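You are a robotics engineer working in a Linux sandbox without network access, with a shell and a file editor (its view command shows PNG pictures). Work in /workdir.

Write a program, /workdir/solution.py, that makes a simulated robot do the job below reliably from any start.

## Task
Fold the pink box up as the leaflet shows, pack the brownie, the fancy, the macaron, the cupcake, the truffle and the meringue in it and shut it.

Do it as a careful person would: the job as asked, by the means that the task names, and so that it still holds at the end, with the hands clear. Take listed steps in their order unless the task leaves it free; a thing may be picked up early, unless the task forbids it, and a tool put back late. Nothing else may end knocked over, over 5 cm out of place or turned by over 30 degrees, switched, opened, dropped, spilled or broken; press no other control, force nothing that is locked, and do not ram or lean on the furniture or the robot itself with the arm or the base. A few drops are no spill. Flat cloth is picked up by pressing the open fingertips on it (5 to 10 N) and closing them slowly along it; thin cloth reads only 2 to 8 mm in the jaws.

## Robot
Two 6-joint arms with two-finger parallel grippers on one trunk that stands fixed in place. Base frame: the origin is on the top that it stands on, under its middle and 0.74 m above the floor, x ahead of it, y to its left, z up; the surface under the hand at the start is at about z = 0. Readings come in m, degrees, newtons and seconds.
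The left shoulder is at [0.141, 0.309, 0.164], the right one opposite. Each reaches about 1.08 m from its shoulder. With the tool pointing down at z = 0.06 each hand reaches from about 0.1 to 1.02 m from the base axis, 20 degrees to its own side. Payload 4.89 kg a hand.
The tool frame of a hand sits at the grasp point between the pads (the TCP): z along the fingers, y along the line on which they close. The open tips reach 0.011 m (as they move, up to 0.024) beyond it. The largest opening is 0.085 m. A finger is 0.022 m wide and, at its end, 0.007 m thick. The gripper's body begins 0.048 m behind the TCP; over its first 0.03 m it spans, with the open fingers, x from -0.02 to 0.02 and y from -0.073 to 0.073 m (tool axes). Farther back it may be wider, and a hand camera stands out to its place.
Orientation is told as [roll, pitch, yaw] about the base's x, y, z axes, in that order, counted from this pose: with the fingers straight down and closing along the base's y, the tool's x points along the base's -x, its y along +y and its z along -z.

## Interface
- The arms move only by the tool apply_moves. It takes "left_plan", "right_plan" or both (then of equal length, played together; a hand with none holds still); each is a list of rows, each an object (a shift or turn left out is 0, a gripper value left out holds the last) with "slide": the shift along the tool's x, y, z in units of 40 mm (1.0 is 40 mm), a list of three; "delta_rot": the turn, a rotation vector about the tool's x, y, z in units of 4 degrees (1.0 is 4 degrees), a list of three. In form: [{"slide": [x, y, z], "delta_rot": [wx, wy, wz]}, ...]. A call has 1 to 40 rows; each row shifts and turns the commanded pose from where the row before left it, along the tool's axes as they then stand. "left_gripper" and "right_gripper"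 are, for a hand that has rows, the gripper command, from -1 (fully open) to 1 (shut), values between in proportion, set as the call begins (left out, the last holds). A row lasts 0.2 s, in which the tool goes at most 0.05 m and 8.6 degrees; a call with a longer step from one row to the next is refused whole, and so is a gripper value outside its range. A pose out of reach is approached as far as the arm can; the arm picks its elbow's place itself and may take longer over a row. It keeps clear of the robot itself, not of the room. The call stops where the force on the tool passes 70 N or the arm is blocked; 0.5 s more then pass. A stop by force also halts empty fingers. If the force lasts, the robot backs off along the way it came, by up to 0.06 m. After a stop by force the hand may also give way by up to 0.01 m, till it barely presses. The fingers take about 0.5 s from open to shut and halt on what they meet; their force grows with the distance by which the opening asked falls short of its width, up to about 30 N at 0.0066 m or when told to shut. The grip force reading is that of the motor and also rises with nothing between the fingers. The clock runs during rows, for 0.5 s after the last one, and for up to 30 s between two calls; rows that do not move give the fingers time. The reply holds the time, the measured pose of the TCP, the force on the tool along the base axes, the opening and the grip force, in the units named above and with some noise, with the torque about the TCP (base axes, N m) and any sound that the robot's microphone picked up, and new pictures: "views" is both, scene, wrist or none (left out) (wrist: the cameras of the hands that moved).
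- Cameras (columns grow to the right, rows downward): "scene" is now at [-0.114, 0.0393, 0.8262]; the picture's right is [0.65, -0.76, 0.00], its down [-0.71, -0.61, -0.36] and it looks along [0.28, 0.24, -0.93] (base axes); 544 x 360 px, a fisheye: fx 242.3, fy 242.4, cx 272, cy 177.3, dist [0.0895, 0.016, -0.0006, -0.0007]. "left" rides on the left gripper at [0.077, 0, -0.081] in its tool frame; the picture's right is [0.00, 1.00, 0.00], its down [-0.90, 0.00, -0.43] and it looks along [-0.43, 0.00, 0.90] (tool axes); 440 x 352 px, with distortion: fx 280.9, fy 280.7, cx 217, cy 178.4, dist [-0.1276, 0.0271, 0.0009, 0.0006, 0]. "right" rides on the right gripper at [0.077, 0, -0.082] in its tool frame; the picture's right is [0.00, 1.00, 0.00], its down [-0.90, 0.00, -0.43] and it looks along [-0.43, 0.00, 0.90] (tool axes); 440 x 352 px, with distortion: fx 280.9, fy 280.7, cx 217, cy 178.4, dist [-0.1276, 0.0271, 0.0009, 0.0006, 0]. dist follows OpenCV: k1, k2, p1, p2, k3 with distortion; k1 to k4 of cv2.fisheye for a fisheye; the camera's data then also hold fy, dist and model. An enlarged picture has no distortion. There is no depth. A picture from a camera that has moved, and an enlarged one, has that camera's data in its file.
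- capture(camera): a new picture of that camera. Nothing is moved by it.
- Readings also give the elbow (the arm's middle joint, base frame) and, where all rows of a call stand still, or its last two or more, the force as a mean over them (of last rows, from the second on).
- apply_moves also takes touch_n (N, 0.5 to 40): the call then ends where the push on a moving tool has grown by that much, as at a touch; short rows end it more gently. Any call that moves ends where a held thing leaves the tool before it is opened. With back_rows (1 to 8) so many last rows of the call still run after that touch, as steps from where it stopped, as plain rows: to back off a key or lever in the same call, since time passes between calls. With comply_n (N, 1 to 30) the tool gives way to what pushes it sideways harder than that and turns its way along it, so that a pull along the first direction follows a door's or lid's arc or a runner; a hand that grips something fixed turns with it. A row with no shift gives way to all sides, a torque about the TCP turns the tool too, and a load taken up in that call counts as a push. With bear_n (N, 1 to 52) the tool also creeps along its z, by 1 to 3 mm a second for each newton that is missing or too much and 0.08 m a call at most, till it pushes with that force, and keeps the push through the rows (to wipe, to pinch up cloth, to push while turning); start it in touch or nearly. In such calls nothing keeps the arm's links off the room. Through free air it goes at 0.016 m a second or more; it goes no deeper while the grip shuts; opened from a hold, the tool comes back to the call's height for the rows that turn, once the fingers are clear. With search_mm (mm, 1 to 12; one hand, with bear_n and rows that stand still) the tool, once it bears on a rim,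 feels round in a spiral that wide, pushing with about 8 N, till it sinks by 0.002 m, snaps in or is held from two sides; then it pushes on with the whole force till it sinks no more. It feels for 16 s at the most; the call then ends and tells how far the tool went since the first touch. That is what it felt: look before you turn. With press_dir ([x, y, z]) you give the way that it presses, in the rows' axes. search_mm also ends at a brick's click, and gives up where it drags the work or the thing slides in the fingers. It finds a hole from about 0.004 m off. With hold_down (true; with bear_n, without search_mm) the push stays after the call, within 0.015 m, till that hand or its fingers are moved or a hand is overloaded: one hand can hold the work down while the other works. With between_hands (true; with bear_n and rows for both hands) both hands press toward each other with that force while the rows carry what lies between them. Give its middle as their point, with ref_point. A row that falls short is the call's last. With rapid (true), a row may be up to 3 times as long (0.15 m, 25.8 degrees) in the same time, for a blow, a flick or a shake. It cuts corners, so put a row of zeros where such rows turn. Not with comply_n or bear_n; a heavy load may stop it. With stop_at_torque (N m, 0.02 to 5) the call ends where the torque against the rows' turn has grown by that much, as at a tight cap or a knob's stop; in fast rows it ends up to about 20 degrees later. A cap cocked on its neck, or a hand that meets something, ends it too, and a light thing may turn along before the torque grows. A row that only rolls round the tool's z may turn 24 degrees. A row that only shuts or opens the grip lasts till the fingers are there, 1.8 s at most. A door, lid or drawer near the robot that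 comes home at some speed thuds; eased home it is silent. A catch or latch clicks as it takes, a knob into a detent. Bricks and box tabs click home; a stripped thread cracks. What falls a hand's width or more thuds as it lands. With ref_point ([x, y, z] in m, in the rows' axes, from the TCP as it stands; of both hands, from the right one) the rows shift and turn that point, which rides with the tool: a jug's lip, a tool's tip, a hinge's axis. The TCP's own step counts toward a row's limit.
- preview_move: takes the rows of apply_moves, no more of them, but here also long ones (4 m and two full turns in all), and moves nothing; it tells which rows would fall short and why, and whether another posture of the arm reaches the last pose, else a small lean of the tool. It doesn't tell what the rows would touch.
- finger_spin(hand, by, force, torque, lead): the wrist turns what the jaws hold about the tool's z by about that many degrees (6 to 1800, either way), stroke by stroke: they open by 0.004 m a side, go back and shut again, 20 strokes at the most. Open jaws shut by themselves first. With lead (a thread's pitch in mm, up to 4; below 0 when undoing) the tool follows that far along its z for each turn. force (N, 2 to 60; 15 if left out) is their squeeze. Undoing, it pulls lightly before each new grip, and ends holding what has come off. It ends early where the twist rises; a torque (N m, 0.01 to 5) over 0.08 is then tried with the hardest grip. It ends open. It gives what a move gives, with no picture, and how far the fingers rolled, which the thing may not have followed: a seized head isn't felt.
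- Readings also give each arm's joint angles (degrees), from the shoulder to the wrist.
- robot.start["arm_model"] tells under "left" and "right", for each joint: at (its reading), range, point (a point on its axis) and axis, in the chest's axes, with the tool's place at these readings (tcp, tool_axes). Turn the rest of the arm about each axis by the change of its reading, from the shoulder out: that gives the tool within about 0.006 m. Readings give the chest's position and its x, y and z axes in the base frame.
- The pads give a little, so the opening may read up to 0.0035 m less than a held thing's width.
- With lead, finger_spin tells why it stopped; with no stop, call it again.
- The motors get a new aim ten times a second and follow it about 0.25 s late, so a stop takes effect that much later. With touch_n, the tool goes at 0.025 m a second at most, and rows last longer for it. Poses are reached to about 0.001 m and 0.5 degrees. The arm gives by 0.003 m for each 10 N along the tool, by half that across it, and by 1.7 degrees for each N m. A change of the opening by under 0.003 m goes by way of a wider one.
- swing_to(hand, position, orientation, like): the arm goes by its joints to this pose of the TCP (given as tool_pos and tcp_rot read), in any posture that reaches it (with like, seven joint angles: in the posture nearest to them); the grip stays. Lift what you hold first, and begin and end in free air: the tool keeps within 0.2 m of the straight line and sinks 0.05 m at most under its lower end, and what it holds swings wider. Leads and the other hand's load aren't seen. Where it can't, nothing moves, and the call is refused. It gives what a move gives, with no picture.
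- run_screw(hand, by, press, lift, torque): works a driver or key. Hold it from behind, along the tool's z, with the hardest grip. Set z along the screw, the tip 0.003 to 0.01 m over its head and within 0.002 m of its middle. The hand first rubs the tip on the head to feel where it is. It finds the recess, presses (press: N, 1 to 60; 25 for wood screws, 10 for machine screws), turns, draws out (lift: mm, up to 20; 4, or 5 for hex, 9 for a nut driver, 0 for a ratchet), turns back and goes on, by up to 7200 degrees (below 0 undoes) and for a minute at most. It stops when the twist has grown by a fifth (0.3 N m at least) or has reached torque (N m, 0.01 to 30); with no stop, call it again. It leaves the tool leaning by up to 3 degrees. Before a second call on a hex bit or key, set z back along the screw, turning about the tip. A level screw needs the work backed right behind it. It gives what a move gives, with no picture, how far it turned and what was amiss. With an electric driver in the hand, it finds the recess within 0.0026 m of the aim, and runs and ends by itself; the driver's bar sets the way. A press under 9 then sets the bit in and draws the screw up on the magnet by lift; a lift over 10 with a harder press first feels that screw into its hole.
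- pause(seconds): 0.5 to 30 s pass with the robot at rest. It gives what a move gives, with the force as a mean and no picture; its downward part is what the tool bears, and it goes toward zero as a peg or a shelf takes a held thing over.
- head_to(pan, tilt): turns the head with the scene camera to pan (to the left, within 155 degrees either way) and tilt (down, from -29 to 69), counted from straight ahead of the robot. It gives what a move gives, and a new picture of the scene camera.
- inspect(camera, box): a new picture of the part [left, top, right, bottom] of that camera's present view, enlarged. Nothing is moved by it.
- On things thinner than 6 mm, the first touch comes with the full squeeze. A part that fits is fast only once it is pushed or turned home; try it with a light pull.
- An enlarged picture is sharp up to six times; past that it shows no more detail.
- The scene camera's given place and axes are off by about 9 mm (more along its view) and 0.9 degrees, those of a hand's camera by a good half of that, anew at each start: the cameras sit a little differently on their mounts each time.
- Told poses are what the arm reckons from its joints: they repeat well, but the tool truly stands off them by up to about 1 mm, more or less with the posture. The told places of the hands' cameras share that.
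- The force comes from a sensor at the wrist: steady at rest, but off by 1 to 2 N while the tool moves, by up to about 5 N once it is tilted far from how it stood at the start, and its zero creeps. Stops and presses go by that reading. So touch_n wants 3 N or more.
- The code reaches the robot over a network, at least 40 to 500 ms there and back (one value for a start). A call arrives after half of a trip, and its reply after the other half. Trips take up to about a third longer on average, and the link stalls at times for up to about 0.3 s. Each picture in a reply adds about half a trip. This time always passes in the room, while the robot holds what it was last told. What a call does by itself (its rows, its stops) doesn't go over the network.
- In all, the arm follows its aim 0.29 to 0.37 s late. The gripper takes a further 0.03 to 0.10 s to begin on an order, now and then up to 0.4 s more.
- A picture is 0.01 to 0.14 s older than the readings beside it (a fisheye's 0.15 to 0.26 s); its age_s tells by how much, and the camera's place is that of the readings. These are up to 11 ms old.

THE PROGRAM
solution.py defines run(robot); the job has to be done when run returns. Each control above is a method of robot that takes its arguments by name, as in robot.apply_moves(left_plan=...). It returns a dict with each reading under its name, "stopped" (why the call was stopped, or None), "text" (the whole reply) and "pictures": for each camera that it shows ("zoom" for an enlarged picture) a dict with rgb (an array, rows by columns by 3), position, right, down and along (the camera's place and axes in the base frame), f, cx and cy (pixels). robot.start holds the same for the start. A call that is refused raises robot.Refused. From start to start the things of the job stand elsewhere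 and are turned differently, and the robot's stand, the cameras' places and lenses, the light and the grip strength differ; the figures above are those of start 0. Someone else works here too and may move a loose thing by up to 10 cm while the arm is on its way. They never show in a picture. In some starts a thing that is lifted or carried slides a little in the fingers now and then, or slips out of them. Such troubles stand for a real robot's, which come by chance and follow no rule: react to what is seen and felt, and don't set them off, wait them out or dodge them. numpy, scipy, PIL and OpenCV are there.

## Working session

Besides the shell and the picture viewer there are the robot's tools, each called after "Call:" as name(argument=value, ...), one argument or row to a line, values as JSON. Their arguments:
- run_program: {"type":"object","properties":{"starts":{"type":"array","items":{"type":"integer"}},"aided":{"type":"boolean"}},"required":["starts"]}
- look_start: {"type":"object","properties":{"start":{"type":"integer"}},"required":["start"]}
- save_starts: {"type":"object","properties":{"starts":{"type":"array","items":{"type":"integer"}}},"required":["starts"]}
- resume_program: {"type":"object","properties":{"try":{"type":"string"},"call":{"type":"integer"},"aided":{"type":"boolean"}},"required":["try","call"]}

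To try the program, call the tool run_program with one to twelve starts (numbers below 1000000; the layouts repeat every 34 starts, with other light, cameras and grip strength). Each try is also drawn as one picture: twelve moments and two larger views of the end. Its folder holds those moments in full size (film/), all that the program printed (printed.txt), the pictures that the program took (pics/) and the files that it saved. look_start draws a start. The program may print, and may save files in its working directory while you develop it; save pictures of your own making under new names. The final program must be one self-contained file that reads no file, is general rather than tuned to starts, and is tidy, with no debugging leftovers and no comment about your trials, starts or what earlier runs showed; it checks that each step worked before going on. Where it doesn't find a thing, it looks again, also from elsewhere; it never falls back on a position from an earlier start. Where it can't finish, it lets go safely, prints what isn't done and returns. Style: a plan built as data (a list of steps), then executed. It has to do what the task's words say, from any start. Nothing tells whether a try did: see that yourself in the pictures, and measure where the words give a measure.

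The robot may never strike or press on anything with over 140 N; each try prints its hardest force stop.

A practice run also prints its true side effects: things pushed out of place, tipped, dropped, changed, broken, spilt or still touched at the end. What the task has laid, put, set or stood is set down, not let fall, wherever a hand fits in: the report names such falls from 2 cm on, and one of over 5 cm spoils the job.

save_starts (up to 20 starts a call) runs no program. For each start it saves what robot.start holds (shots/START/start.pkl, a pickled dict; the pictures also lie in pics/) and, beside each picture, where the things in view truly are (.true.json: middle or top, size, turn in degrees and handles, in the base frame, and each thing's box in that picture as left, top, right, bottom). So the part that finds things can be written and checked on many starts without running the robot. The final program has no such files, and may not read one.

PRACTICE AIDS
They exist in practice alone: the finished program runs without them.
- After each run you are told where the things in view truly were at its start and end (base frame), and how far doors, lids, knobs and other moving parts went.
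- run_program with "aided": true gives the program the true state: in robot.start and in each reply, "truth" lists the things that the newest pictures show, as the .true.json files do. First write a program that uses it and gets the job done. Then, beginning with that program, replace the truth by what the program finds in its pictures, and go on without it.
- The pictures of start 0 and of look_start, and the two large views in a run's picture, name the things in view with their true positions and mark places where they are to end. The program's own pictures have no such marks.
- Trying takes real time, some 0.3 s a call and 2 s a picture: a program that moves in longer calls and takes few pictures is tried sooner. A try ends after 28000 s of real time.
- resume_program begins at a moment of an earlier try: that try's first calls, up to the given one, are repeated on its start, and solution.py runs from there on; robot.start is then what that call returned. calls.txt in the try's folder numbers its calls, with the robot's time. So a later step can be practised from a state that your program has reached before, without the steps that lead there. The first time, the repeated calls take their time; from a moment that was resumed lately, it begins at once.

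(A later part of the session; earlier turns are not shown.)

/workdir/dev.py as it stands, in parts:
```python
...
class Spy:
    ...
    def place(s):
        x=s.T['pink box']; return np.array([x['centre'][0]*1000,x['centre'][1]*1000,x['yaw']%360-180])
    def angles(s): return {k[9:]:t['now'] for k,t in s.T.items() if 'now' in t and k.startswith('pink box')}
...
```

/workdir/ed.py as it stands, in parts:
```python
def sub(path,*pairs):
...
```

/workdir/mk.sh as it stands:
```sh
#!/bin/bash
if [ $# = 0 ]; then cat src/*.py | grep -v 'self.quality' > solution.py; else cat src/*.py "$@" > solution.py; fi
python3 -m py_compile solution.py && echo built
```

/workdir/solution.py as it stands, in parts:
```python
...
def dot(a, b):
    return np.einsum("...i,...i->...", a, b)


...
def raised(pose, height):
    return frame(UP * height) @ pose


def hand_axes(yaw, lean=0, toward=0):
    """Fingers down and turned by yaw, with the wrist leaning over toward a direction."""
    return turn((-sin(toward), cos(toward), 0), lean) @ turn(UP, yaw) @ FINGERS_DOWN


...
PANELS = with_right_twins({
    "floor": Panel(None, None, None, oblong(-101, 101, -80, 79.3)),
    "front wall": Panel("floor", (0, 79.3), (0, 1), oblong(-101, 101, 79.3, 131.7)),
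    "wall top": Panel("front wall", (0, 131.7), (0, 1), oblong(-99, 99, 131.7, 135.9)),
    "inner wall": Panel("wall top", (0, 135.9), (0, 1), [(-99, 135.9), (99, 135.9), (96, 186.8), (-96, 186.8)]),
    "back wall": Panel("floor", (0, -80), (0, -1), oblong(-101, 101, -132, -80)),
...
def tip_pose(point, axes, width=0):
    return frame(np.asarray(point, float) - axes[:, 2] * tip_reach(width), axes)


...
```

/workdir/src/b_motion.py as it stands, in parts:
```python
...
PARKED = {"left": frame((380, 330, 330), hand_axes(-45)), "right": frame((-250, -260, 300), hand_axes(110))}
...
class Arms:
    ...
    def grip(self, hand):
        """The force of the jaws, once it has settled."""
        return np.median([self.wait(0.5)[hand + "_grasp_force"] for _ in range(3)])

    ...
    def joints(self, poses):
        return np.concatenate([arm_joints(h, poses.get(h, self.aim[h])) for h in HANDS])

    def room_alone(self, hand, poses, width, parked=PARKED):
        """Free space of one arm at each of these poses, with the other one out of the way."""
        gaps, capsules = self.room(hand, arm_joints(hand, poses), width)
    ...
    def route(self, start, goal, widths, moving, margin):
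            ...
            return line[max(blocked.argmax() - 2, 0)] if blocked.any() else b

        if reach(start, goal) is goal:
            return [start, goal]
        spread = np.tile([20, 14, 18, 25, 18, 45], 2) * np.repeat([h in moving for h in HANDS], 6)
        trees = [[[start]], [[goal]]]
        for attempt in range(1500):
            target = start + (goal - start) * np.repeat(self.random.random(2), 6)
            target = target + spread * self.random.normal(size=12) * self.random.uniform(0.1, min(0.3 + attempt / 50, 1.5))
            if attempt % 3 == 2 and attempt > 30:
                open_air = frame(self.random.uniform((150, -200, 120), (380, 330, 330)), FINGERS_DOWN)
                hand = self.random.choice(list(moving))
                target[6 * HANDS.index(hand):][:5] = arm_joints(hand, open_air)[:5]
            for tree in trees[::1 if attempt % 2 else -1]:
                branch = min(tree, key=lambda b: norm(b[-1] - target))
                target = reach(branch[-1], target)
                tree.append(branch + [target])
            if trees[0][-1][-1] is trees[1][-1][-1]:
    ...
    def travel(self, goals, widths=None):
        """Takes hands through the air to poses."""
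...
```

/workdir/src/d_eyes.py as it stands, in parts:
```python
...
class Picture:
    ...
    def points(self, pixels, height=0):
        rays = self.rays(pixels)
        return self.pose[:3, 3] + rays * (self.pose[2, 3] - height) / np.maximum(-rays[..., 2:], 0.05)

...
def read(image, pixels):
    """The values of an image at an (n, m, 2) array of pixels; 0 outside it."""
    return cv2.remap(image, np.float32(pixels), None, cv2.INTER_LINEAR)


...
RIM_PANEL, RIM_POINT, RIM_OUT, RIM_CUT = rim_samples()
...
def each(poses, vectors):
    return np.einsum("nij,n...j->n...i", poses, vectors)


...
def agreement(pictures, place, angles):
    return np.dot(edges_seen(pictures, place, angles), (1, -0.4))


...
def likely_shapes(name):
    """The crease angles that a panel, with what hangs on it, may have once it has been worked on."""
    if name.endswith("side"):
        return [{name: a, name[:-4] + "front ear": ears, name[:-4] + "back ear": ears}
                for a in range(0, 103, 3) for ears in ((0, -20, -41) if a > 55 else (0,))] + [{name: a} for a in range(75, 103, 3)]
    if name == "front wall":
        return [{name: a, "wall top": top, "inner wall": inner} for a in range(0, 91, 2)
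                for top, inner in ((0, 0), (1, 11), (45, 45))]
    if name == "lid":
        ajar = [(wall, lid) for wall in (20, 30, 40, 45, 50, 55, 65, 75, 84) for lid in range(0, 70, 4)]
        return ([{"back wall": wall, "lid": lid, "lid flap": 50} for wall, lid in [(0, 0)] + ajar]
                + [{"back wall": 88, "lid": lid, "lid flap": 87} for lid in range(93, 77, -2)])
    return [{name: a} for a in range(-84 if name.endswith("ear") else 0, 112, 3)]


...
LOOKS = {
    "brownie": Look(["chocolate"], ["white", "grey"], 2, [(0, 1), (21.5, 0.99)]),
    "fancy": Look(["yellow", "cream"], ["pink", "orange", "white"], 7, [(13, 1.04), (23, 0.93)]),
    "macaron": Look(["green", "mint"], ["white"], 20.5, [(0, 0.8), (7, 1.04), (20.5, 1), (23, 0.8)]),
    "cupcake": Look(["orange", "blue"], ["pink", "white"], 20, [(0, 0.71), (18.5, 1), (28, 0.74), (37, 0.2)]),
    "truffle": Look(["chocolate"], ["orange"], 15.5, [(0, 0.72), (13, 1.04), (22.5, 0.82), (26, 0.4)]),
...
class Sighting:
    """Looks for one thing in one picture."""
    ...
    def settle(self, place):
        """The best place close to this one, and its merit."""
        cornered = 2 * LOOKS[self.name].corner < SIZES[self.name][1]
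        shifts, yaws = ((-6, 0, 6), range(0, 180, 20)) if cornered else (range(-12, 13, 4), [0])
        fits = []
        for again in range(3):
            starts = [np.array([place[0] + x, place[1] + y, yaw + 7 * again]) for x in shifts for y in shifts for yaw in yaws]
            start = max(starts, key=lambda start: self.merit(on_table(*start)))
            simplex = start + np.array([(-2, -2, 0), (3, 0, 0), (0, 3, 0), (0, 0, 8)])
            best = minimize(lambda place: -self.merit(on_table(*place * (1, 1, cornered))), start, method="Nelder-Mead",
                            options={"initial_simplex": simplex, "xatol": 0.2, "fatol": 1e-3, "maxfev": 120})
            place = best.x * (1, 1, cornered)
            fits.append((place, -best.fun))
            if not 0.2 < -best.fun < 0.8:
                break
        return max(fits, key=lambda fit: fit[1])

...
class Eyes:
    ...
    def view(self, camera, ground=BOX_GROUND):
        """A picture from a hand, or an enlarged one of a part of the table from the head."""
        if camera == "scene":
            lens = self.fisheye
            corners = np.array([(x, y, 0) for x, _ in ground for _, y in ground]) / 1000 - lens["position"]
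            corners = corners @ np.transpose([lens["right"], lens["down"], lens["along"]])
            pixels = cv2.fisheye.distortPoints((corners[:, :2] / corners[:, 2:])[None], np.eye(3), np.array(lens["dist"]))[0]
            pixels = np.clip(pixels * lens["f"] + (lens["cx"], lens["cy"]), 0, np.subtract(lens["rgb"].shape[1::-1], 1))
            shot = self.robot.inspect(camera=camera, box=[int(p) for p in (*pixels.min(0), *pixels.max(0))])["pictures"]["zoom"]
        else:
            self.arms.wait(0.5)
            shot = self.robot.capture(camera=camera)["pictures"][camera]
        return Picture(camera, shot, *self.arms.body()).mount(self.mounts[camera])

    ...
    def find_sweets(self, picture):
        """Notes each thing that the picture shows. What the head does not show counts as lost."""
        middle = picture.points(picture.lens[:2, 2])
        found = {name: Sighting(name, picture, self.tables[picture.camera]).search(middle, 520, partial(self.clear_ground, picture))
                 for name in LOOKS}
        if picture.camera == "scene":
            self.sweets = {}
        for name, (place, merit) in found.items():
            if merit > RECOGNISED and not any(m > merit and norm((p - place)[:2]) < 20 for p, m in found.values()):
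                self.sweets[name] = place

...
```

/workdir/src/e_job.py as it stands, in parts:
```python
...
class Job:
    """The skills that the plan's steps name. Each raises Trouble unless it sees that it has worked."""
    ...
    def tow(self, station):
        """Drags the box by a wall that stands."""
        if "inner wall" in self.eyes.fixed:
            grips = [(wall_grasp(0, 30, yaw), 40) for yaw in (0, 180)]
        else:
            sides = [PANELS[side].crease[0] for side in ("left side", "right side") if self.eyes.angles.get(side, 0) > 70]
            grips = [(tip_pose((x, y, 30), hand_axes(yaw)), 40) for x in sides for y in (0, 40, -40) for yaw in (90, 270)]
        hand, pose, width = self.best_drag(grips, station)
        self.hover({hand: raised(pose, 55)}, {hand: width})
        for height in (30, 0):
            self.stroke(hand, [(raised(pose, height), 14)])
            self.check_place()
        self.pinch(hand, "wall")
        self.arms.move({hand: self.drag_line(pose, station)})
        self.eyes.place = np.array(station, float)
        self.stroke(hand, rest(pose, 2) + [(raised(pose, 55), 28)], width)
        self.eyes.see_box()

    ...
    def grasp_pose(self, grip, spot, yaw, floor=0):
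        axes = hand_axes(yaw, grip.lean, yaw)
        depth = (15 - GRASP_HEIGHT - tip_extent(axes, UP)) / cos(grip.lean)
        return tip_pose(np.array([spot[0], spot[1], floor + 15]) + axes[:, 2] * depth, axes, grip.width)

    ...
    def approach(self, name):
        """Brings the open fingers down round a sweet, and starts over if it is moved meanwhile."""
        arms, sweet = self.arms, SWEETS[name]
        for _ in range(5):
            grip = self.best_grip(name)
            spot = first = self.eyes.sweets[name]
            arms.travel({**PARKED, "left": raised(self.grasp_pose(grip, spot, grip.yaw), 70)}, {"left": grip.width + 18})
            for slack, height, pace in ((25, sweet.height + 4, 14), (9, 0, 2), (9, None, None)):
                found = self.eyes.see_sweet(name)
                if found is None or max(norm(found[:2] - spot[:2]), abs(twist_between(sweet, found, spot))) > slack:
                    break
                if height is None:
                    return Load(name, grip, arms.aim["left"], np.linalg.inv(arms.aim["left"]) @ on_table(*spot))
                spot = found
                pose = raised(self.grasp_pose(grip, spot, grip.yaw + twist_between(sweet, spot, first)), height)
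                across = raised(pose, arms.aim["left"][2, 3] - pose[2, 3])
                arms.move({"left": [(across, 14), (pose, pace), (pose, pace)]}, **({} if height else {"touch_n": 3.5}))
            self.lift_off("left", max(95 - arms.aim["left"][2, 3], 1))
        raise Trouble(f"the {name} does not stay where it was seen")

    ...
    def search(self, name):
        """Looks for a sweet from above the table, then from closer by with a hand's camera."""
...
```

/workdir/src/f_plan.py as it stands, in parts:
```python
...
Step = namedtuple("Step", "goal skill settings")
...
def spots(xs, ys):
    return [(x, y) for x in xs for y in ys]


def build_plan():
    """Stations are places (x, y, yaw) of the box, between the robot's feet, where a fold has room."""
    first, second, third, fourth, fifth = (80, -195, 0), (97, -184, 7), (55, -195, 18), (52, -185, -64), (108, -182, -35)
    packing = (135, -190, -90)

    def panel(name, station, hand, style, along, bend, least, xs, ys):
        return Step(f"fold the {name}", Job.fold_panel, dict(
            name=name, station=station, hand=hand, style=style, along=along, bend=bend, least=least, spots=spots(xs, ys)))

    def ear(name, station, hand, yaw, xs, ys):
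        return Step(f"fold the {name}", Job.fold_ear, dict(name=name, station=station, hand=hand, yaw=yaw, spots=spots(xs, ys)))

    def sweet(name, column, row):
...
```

```bash
cd /workdir && cat ed.py && cat > tmp/e76.py <<'EOF'
import sys; sys.path.insert(0,'.')
from ed import sub
sub("src/b_motion.py",
"""            target = target + spread * self.random.normal(size=12) * self.random.uniform(0.1, min(0.3 + attempt / 50, 1.5))
""",
"""            target += spread * self.random.normal(size=12) * self.random.uniform(0.1, min(0.3 + attempt / 50, 1.5))
""")
sub("src/d_eyes.py",
"""    return np.concatenate([
        dot(m.picture.pixels(each(poses[RIM_PANEL[m.chosen]], m.faces)) - m.pixels, m.normals) / m.scale * (m.support > 0.15)
        for m in matches])
""",
"""    def off(m):
        pixels = m.picture.pixels(each(poses[RIM_PANEL[m.chosen]], m.faces))
        return dot(pixels - m.pixels, m.normals) / m.scale * (m.support > 0.15)

    return np.concatenate([off(m) for m in matches])
""",
"""        return [{name: a, name[:-4] + "front ear": ears, name[:-4] + "back ear": ears}
                for a in range(0, 103, 3) for ears in ((0, -20, -41) if a > 55 else (0,))] + [{name: a} for a in range(75, 103, 3)]
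""",
"""        with_ears = [{name: a, name[:-4] + "front ear": ears, name[:-4] + "back ear": ears}
                     for a in range(0, 103, 3) for ears in ((0, -20, -41) if a > 55 else (0,))]
        return with_ears + [{name: a} for a in range(75, 103, 3)]
""",
"""            starts = [np.array([place[0] + x, place[1] + y, yaw + 7 * again]) for x in shifts for y in shifts for yaw in yaws]
""",
"""            starts = [np.array([place[0] + x, place[1] + y, yaw + 7 * again])
                      for x in shifts for y in shifts for yaw in yaws]
""",
"""            pixels = cv2.fisheye.distortPoints((corners[:, :2] / corners[:, 2:])[None], np.eye(3), np.array(lens["dist"]))[0]
            pixels = np.clip(pixels * lens["f"] + (lens["cx"], lens["cy"]), 0, np.subtract(lens["rgb"].shape[1::-1], 1))
            shot = self.robot.inspect(camera=camera, box=[int(p) for p in (*pixels.min(0), *pixels.max(0))])["pictures"]["zoom"]
""",
"""            bent = cv2.fisheye.distortPoints((corners[:, :2] / corners[:, 2:])[None], np.eye(3), np.array(lens["dist"]))
            last = np.subtract(lens["rgb"].shape[1::-1], 1)
            pixels = np.clip(bent[0] * lens["f"] + (lens["cx"], lens["cy"]), 0, last)
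            part = [int(p) for p in (*pixels.min(0), *pixels.max(0))]
            shot = self.robot.inspect(camera=camera, box=part)["pictures"]["zoom"]
""",
"""        middle = picture.points(picture.lens[:2, 2])
        found = {name: Sighting(name, picture, self.tables[picture.camera]).search(middle, 520, partial(self.clear_ground, picture))
                 for name in LOOKS}
""",
"""        middle, free = picture.points(picture.lens[:2, 2]), partial(self.clear_ground, picture)
        found = {name: Sighting(name, picture, self.tables[picture.camera]).search(middle, 520, free) for name in LOOKS}
""")
sub("src/e_job.py",
"""            sides = [PANELS[side].crease[0] for side in ("left side", "right side") if self.eyes.angles.get(side, 0) > 70]
            grips = [(tip_pose((x, y, 30), hand_axes(yaw)), 40) for x in sides for y in (0, 40, -40) for yaw in (90, 270)]
""",
"""            sides = [side for side in ("left side", "right side") if self.eyes.angles.get(side, 0) > 70]
            grips = [(tip_pose((PANELS[side].crease[0], y, 30), hand_axes(yaw)), 40)
                     for side in sides for y in (0, 40, -40) for yaw in (90, 270)]
""",
"""            arms.travel({**PARKED, "left": raised(self.grasp_pose(grip, spot, grip.yaw), 70)}, {"left": grip.width + 18})
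""",
"""            above = raised(self.grasp_pose(grip, spot, grip.yaw), 70)
            arms.travel({**PARKED, "left": above}, {"left": grip.width + 18})
""")
sub("src/f_plan.py",
"""    first, second, third, fourth, fifth = (80, -195, 0), (97, -184, 7), (55, -195, 18), (52, -185, -64), (108, -182, -35)
    packing = (135, -190, -90)
""",
"""    first, second, third = (80, -195, 0), (97, -184, 7), (55, -195, 18)
    fourth, fifth, packing = (52, -185, -64), (108, -182, -35), (135, -190, -90)
""",
"""        return Step(f"fold the {name}", Job.fold_panel, dict(
            name=name, station=station, hand=hand, style=style, along=along, bend=bend, least=least, spots=spots(xs, ys)))
""",
"""        return Step(f"fold the {name}", Job.fold_panel, dict(name=name, station=station, hand=hand, spots=spots(xs, ys),
                                                             style=style, along=along, bend=bend, least=least))
""",
"""        return Step(f"fold the {name}", Job.fold_ear, dict(name=name, station=station, hand=hand, yaw=yaw, spots=spots(xs, ys)))
""",
"""        return Step(f"fold the {name}", Job.fold_ear, dict(name=name, station=station, hand=hand, spots=spots(xs, ys),
                                                           yaw=yaw))
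""")
EOF
python3 tmp/e76.py && ./mk.sh && awk 'length>120{print FILENAME":"FNR": "$0}' solution.py
cat > tmp/lint.py <<'EOF'
import ast, builtins, re, symtable, collections
src=open("solution.py").read(); tree=ast.parse(src)
top=symtable.symtable(src,"s","exec")
defined={s.get_name() for s in top.get_symbols() if s.is_assigned() or s.is_imported() or s.is_namespace()}
used=collections.Counter()
def walk(t):
    for s in t.get_symbols():
        n=s.get_name()
        if s.is_referenced() and (s.is_global() or t is top):
            used[n]+=1
            if n not in defined and not hasattr(builtins,n): print("undefined",n,t.get_name())
        if t.get_type()=="function" and s.is_local() and not s.is_referenced() and n not in("_","self",".0"):
            if not any(n in [x.get_name() for x in c.get_symbols() if x.is_free()] for c in t.get_children()): print("unused local",n,t.get_name(),t.get_lineno())
    for c in t.get_children(): walk(c)
walk(top)
print("unused globals",[n for n in defined if not used[n]])
attrs=collections.Counter(n.attr for n in ast.walk(tree) if isinstance(n,ast.Attribute) and isinstance(n.ctx,ast.Load))
stores={n.attr for n in ast.walk(tree) if isinstance(n,ast.Attribute) and isinstance(n.ctx,ast.Store)}
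meths={f.name for c in tree.body if isinstance(c,ast.ClassDef) for f in c.body if isinstance(f,ast.FunctionDef)}
print("unused methods/attrs",[m for m in meths|stores if not attrs[m]])
own={n.attr for n in ast.walk(tree) if isinstance(n,ast.Attribute) and ast.unparse(n.value) in("self","arms","self.arms","self.eyes","job","Job")}
print("unknown",[a for a in own if a not in meths|stores])
EOF
python3 tmp/lint.py; ls; ls tries 2>/dev/null | tail -3
```

```text
def sub(path,*pairs):
    s=open('/workdir/'+path).read()
    for a,b in zip(pairs[::2],pairs[1::2]):
        if isinstance(a,tuple):
            i=s.index(a[0]); j=s.index(a[1],i) if a[1] else len(s); s=s[:i]+b+s[j:]
        else:
            assert s.count(a)>=1,('missing',a); s=s.replace(a,b)
    open('/workdir/'+path,'w').write(s)
built
solution.py:1098:             shapes = sorted(likely_shapes(name), key=lambda shape: -agreement(pictures, place, {**self.angles, **shape}))
unused local base box_outlines 137
unused local tip hand_capsules 198
unused local hand grip 302
unused local picks allowed 337
unused local first move 343
unused local poses joints 400
unused local crest roll_strokes 548
unused local off misfit 776
unused local poses fit_rim 807
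unused local angles search_box 832
unused local value search_box 832
unused local ring body_points 885
unused local run merit 916
unused local yaws settle 928
unused local again settle 928
unused local paleness fit_border 962
unused local turns fit_border 962
unused local slope find_leaflet 980
unused local leaflet find_wall 988
unused local middle find_sweets 1122
unused local free find_sweets 1122
unused local pose drag_line 1252
unused local turns hold_choices 1291
unused local yaw calibrate 1346
unused local height calibrate 1346
unused local spot best_grip 1508
unused local yaw best_grip 1508
unused local grip set_aside 1597
unused local ys spots 1681
unused globals ['p', 'run']
unused methods/attrs ['__init__']
unknown []
__pycache__
aid.py
arm.py
cam.py
dev.py
dry.sh
e1.py
e10.py
e11.py
e12.py
e13.py
e14.py
e15.py
e16.py
e17.py
e18.py
e19.py
e2.py
e3.py
e4.py
e5.py
e6.py
e7.py
e8.py
e9.py
ed.py
exp_common.py
kin.py
lib0.py
load.py
log.py
looks.py
mk.sh
mont.py
opt.py
pics
pr.sh
q10.py
res.py
runs
search.py
shots
solution.py
src
start0
sur.py
tmp
```

```bash
cd /workdir && grep -rh "click" --include=printed.txt --include=calls.txt . 2>/dev/null | cut -c1-220 | sort | uniq -c | sort -rn | head -12; cat log.py | head -80
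```

```text
     15   !! ['heard: click, click']
      9 Could not raise and lock the front wall: the tabs did not click home.
      3   !! ['heard: click, click', 'stops so far: 1, the hardest at 70 N']
      1   !! ['heard: click, click', 'stops so far: 1, the hardest at 70 N', 'stopped in row 1 (left hand): the force on the tool passed its limit a']

# ---- dev: real eyes, with their errors printed and their pictures saved
import pickle,time
ab=lambda k:''.join(w[0] for w in k.split())
_Picture,_Eyes,SHOTS=Picture,Eyes,[]
class Picture(_Picture):
    def __init__(s,cam,shot,*a):
        super().__init__(cam,shot,*a); A=JOB[0].arms
        SHOTS.append({**shot,'rgb':cv2.imencode('.png',shot['rgb'])[1],'cam':cam,'poses':{h:A.pose(h) for h in HANDS},'widths':{h:A.opening(h) for h in HANDS}})
class Eyes(_Eyes):
    n=0
    def record(s,tag,**k):
        R=s.robot; s.n+=1; pickle.dump(dict(tag=tag,pics=SHOTS[:],truth=dict(R.T),place=R.place() if R.T else s.place,angles=R.angles(),est=(s.place,s.angles,s.sweets),mounts=s.mounts,tables=s.tables,fixed=s.fixed,worked=s.worked,furn=(s.arms.leaflet,s.arms.wall),t=s.arms.reply['time_s'],**k),open(f'look{s.n:03d}.pkl','wb')); SHOTS.clear()
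    def err(s,n):
        t=s.robot.T.get(n)
        if n not in s.sweets or not t: return np.full(3,np.nan) if t or n not in s.sweets else np.zeros(3)
        e=s.sweets[n]-(t['centre'][0]*1000,t['centre'][1]*1000,t['yaw']); per={'brownie':180,'fancy':90}.get(n); e[2]=(e[2]+per/2)%per-per/2 if per else 0; return e
    def berr(s): return s.place-s.robot.place() if s.robot.T else np.zeros(3)
    def see_surroundings(s):
        try: super().see_surroundings()
        finally: s.record('survey'); print(f' #{s.n} around',s.berr(),' '.join(f'{norm(s.err(n)[:2]):.0f}' for n in SWEETS))
    def see_box(s,*names):
        g=s.place,dict(s.angles)
        try: super().see_box(*names)
        finally:
            s.record('box',name=names,guess=g); e=s.berr(); A=s.robot.angles()
            if any(A and abs(s.angles[n]-A.get(n,0))>4 and A.get(n) or n in s.worked and s.angles[n]<{'front wall':38,'lid flap':44}.get(n,89) for n in names) or norm(e*(1,1,2))>4 or s.quality[0]<.7: print(f' #{s.n} {s.arms.reply["time_s"]:.0f}s',e if A else s.place,f'q{s.quality[0]:.2f}',*[f"{ab(n)}{s.angles[n]:.0f}"+(f"/{A.get(n,0):.0f}" if A else '') for n in names])
    def see_sweet(s,n):
        g=s.sweets[n]; r=super().see_sweet(n); s.record('sweet',name=n,guess=g)
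        if not norm(s.err(n)*(1,1,.5))<3.6 or s.quality[0]<.65: print(f' #{s.n} {n} z{s.arms.aim["left"][2,3]:.0f}',s.err(n),f'q{s.quality[0]:.2f}')
        return r
    def holds(s,n,in_hand):
        r=super().holds(n,in_hand); s.record('held',name=n,in_hand=in_hand); t=s.robot.T.get(n); z=t['foot_top_z'][0]*1000 if t else 99
        if not r or z<6 or s.quality[0]<.6 or s.quality[1]>6: print(f' #{s.n} holds {n} {r} q{s.quality[0]:.2f} slip{s.quality[1]} z{z:.0f} o{s.arms.opening("left"):.1f} g{s.arms.reply["left_grasp_force"]}')
        return r
_run,_co,JOB=run,carry_out,[None]
def carry_out(job,step):
    if step.goal.startswith('measure'): GR.append('S'); job.arms.grip('left')
    JOB[0]=job; job.arms.robot.quiet=not step.goal.startswith(LOUD); return _co(job,step)
GR=[]; _g=Arms.grip; _p=Job.pick
def grip(s,h):
    f=_g(s,h); GR.append(f'{f:.1f}'.lstrip('0')); return f
def pick(s,n):
    GR.append('|'+n[:2]); return _p(s,n)
Arms.grip=grip; Job.pick=pick
def run(robot): _run(Spy(robot,True)); print(re.sub(r' \.[01] \|',' |',' '.join(GR)))
LOUD=('none',)
```

```bash
cd /workdir && python3 - <<'EOF'
from ed import sub
sub("src/d_eyes.py",
"""            shapes = sorted(likely_shapes(name), key=lambda shape: -agreement(pictures, place, {**self.angles, **shape}))
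            rivals = []
            for shape in shapes:
                if len(rivals) < 4 and all(abs(shape[name] - rival[name]) > 6 for rival in rivals):
                    rivals.append({**self.angles, **shape})
""",
"""            shapes, rivals = [{**self.angles, **shape} for shape in likely_shapes(name)], []
            for shape in sorted(shapes, key=lambda shape: -agreement(pictures, place, shape)):
                if len(rivals) < 4 and all(abs(shape[name] - rival[name]) > 6 for rival in rivals):
                    rivals.append(shape)
""")
EOF
cp -r src tmp/src076; ./mk.sh dev.py log.py; cat dev.py
```

```text
built
# ---- dev helpers (truth printing)
np.set_printoptions(precision=1,suppress=True,linewidth=200)
class Spy:
    def __init__(s,robot,quiet=False):
        s.r=robot; s.start=robot.start; s.Refused=robot.Refused; s.T={}; s.seen=[]; s.quiet=quiet; s.last={}
        if 'left_tool_pos' not in s.start: s.start=robot.pause(seconds=.5)
        s.note(s.start)
    def note(s,r):
        if r.get('truth'): s.seen=[t['name'] for t in r['truth']]
        for t in r.get('truth') or []: s.T[t['name']]=t
        return r
    def place(s):
        x=s.T['pink box']; return np.array([x['centre'][0]*1000,x['centre'][1]*1000,x['yaw']%360-180])
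    def angles(s): return {k[9:]:t['now'] for k,t in s.T.items() if 'now' in t and k.startswith('pink box')}
    def moved(s,k):
        v=s.T[k]['now']
        if abs(v-s.last.get(k,0))>0.9: s.last[k]=v; return True
    def state(s):
        if 'pink box' not in s.T: return ''
        ab=lambda k:''.join(w[0] for w in k[9:].split())
        return ('' if 'pink box' in s.seen else '?')+f"B{s.place()} t{s.T['pink box']['tilt']} "+' '.join(f"{ab(k)}={s.T[k]['now']:.0f}" for k in s.seen if 'now' in s.T[k] and s.moved(k))
    def show(s,r,k):
        if s.quiet and (not r['stopped'] or 'left the tool' in r['stopped'] and len(k['left_plan'] if 'left_plan' in k else '12345')<5) and ('heard' not in r['text'] or 'heard: click, click' in r['text']): return
        ex=[l for l in r['text'].split('\n') if not l.startswith(('left_','right_','chest','head','time_s','right joints','left joints','pictures'))]
        if ex: print('  !!',[e[:70] for e in ex])
        o=''.join(f" {h[0].upper()}{len(k[h+'_plan']) if h+'_plan' in k else ''} o{r[h+'_opening']*1000:.1f} g{r[h+'_grasp_force']:.1f} F{[round(f) for f in r[h+'_wrist_force']]}" for h in ('left','right') if h+'_plan' in k)
        print(' '.join((f"{r['time_s']:.0f}"+o.replace(', ',',')+' '+s.state()).split()))
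    def apply_moves(s,**k):
        r=s.note(s.r.apply_moves(**k)); s.show(r,k); return r
    def pause(s,**k):
        r=s.note(s.r.pause(**k)); s.show(r,k); return r
    def preview_move(s,**k):
        r=s.r.preview_move(**k)
        if 'short' in r['text']: print('  preview:',re.sub(r'row (\d+, )+','',r['text'])[:110].replace('\n',' '))
        return r
    def __getattr__(s,n):
        f=getattr(s.r,n); return lambda **k:s.note(f(**k))
```

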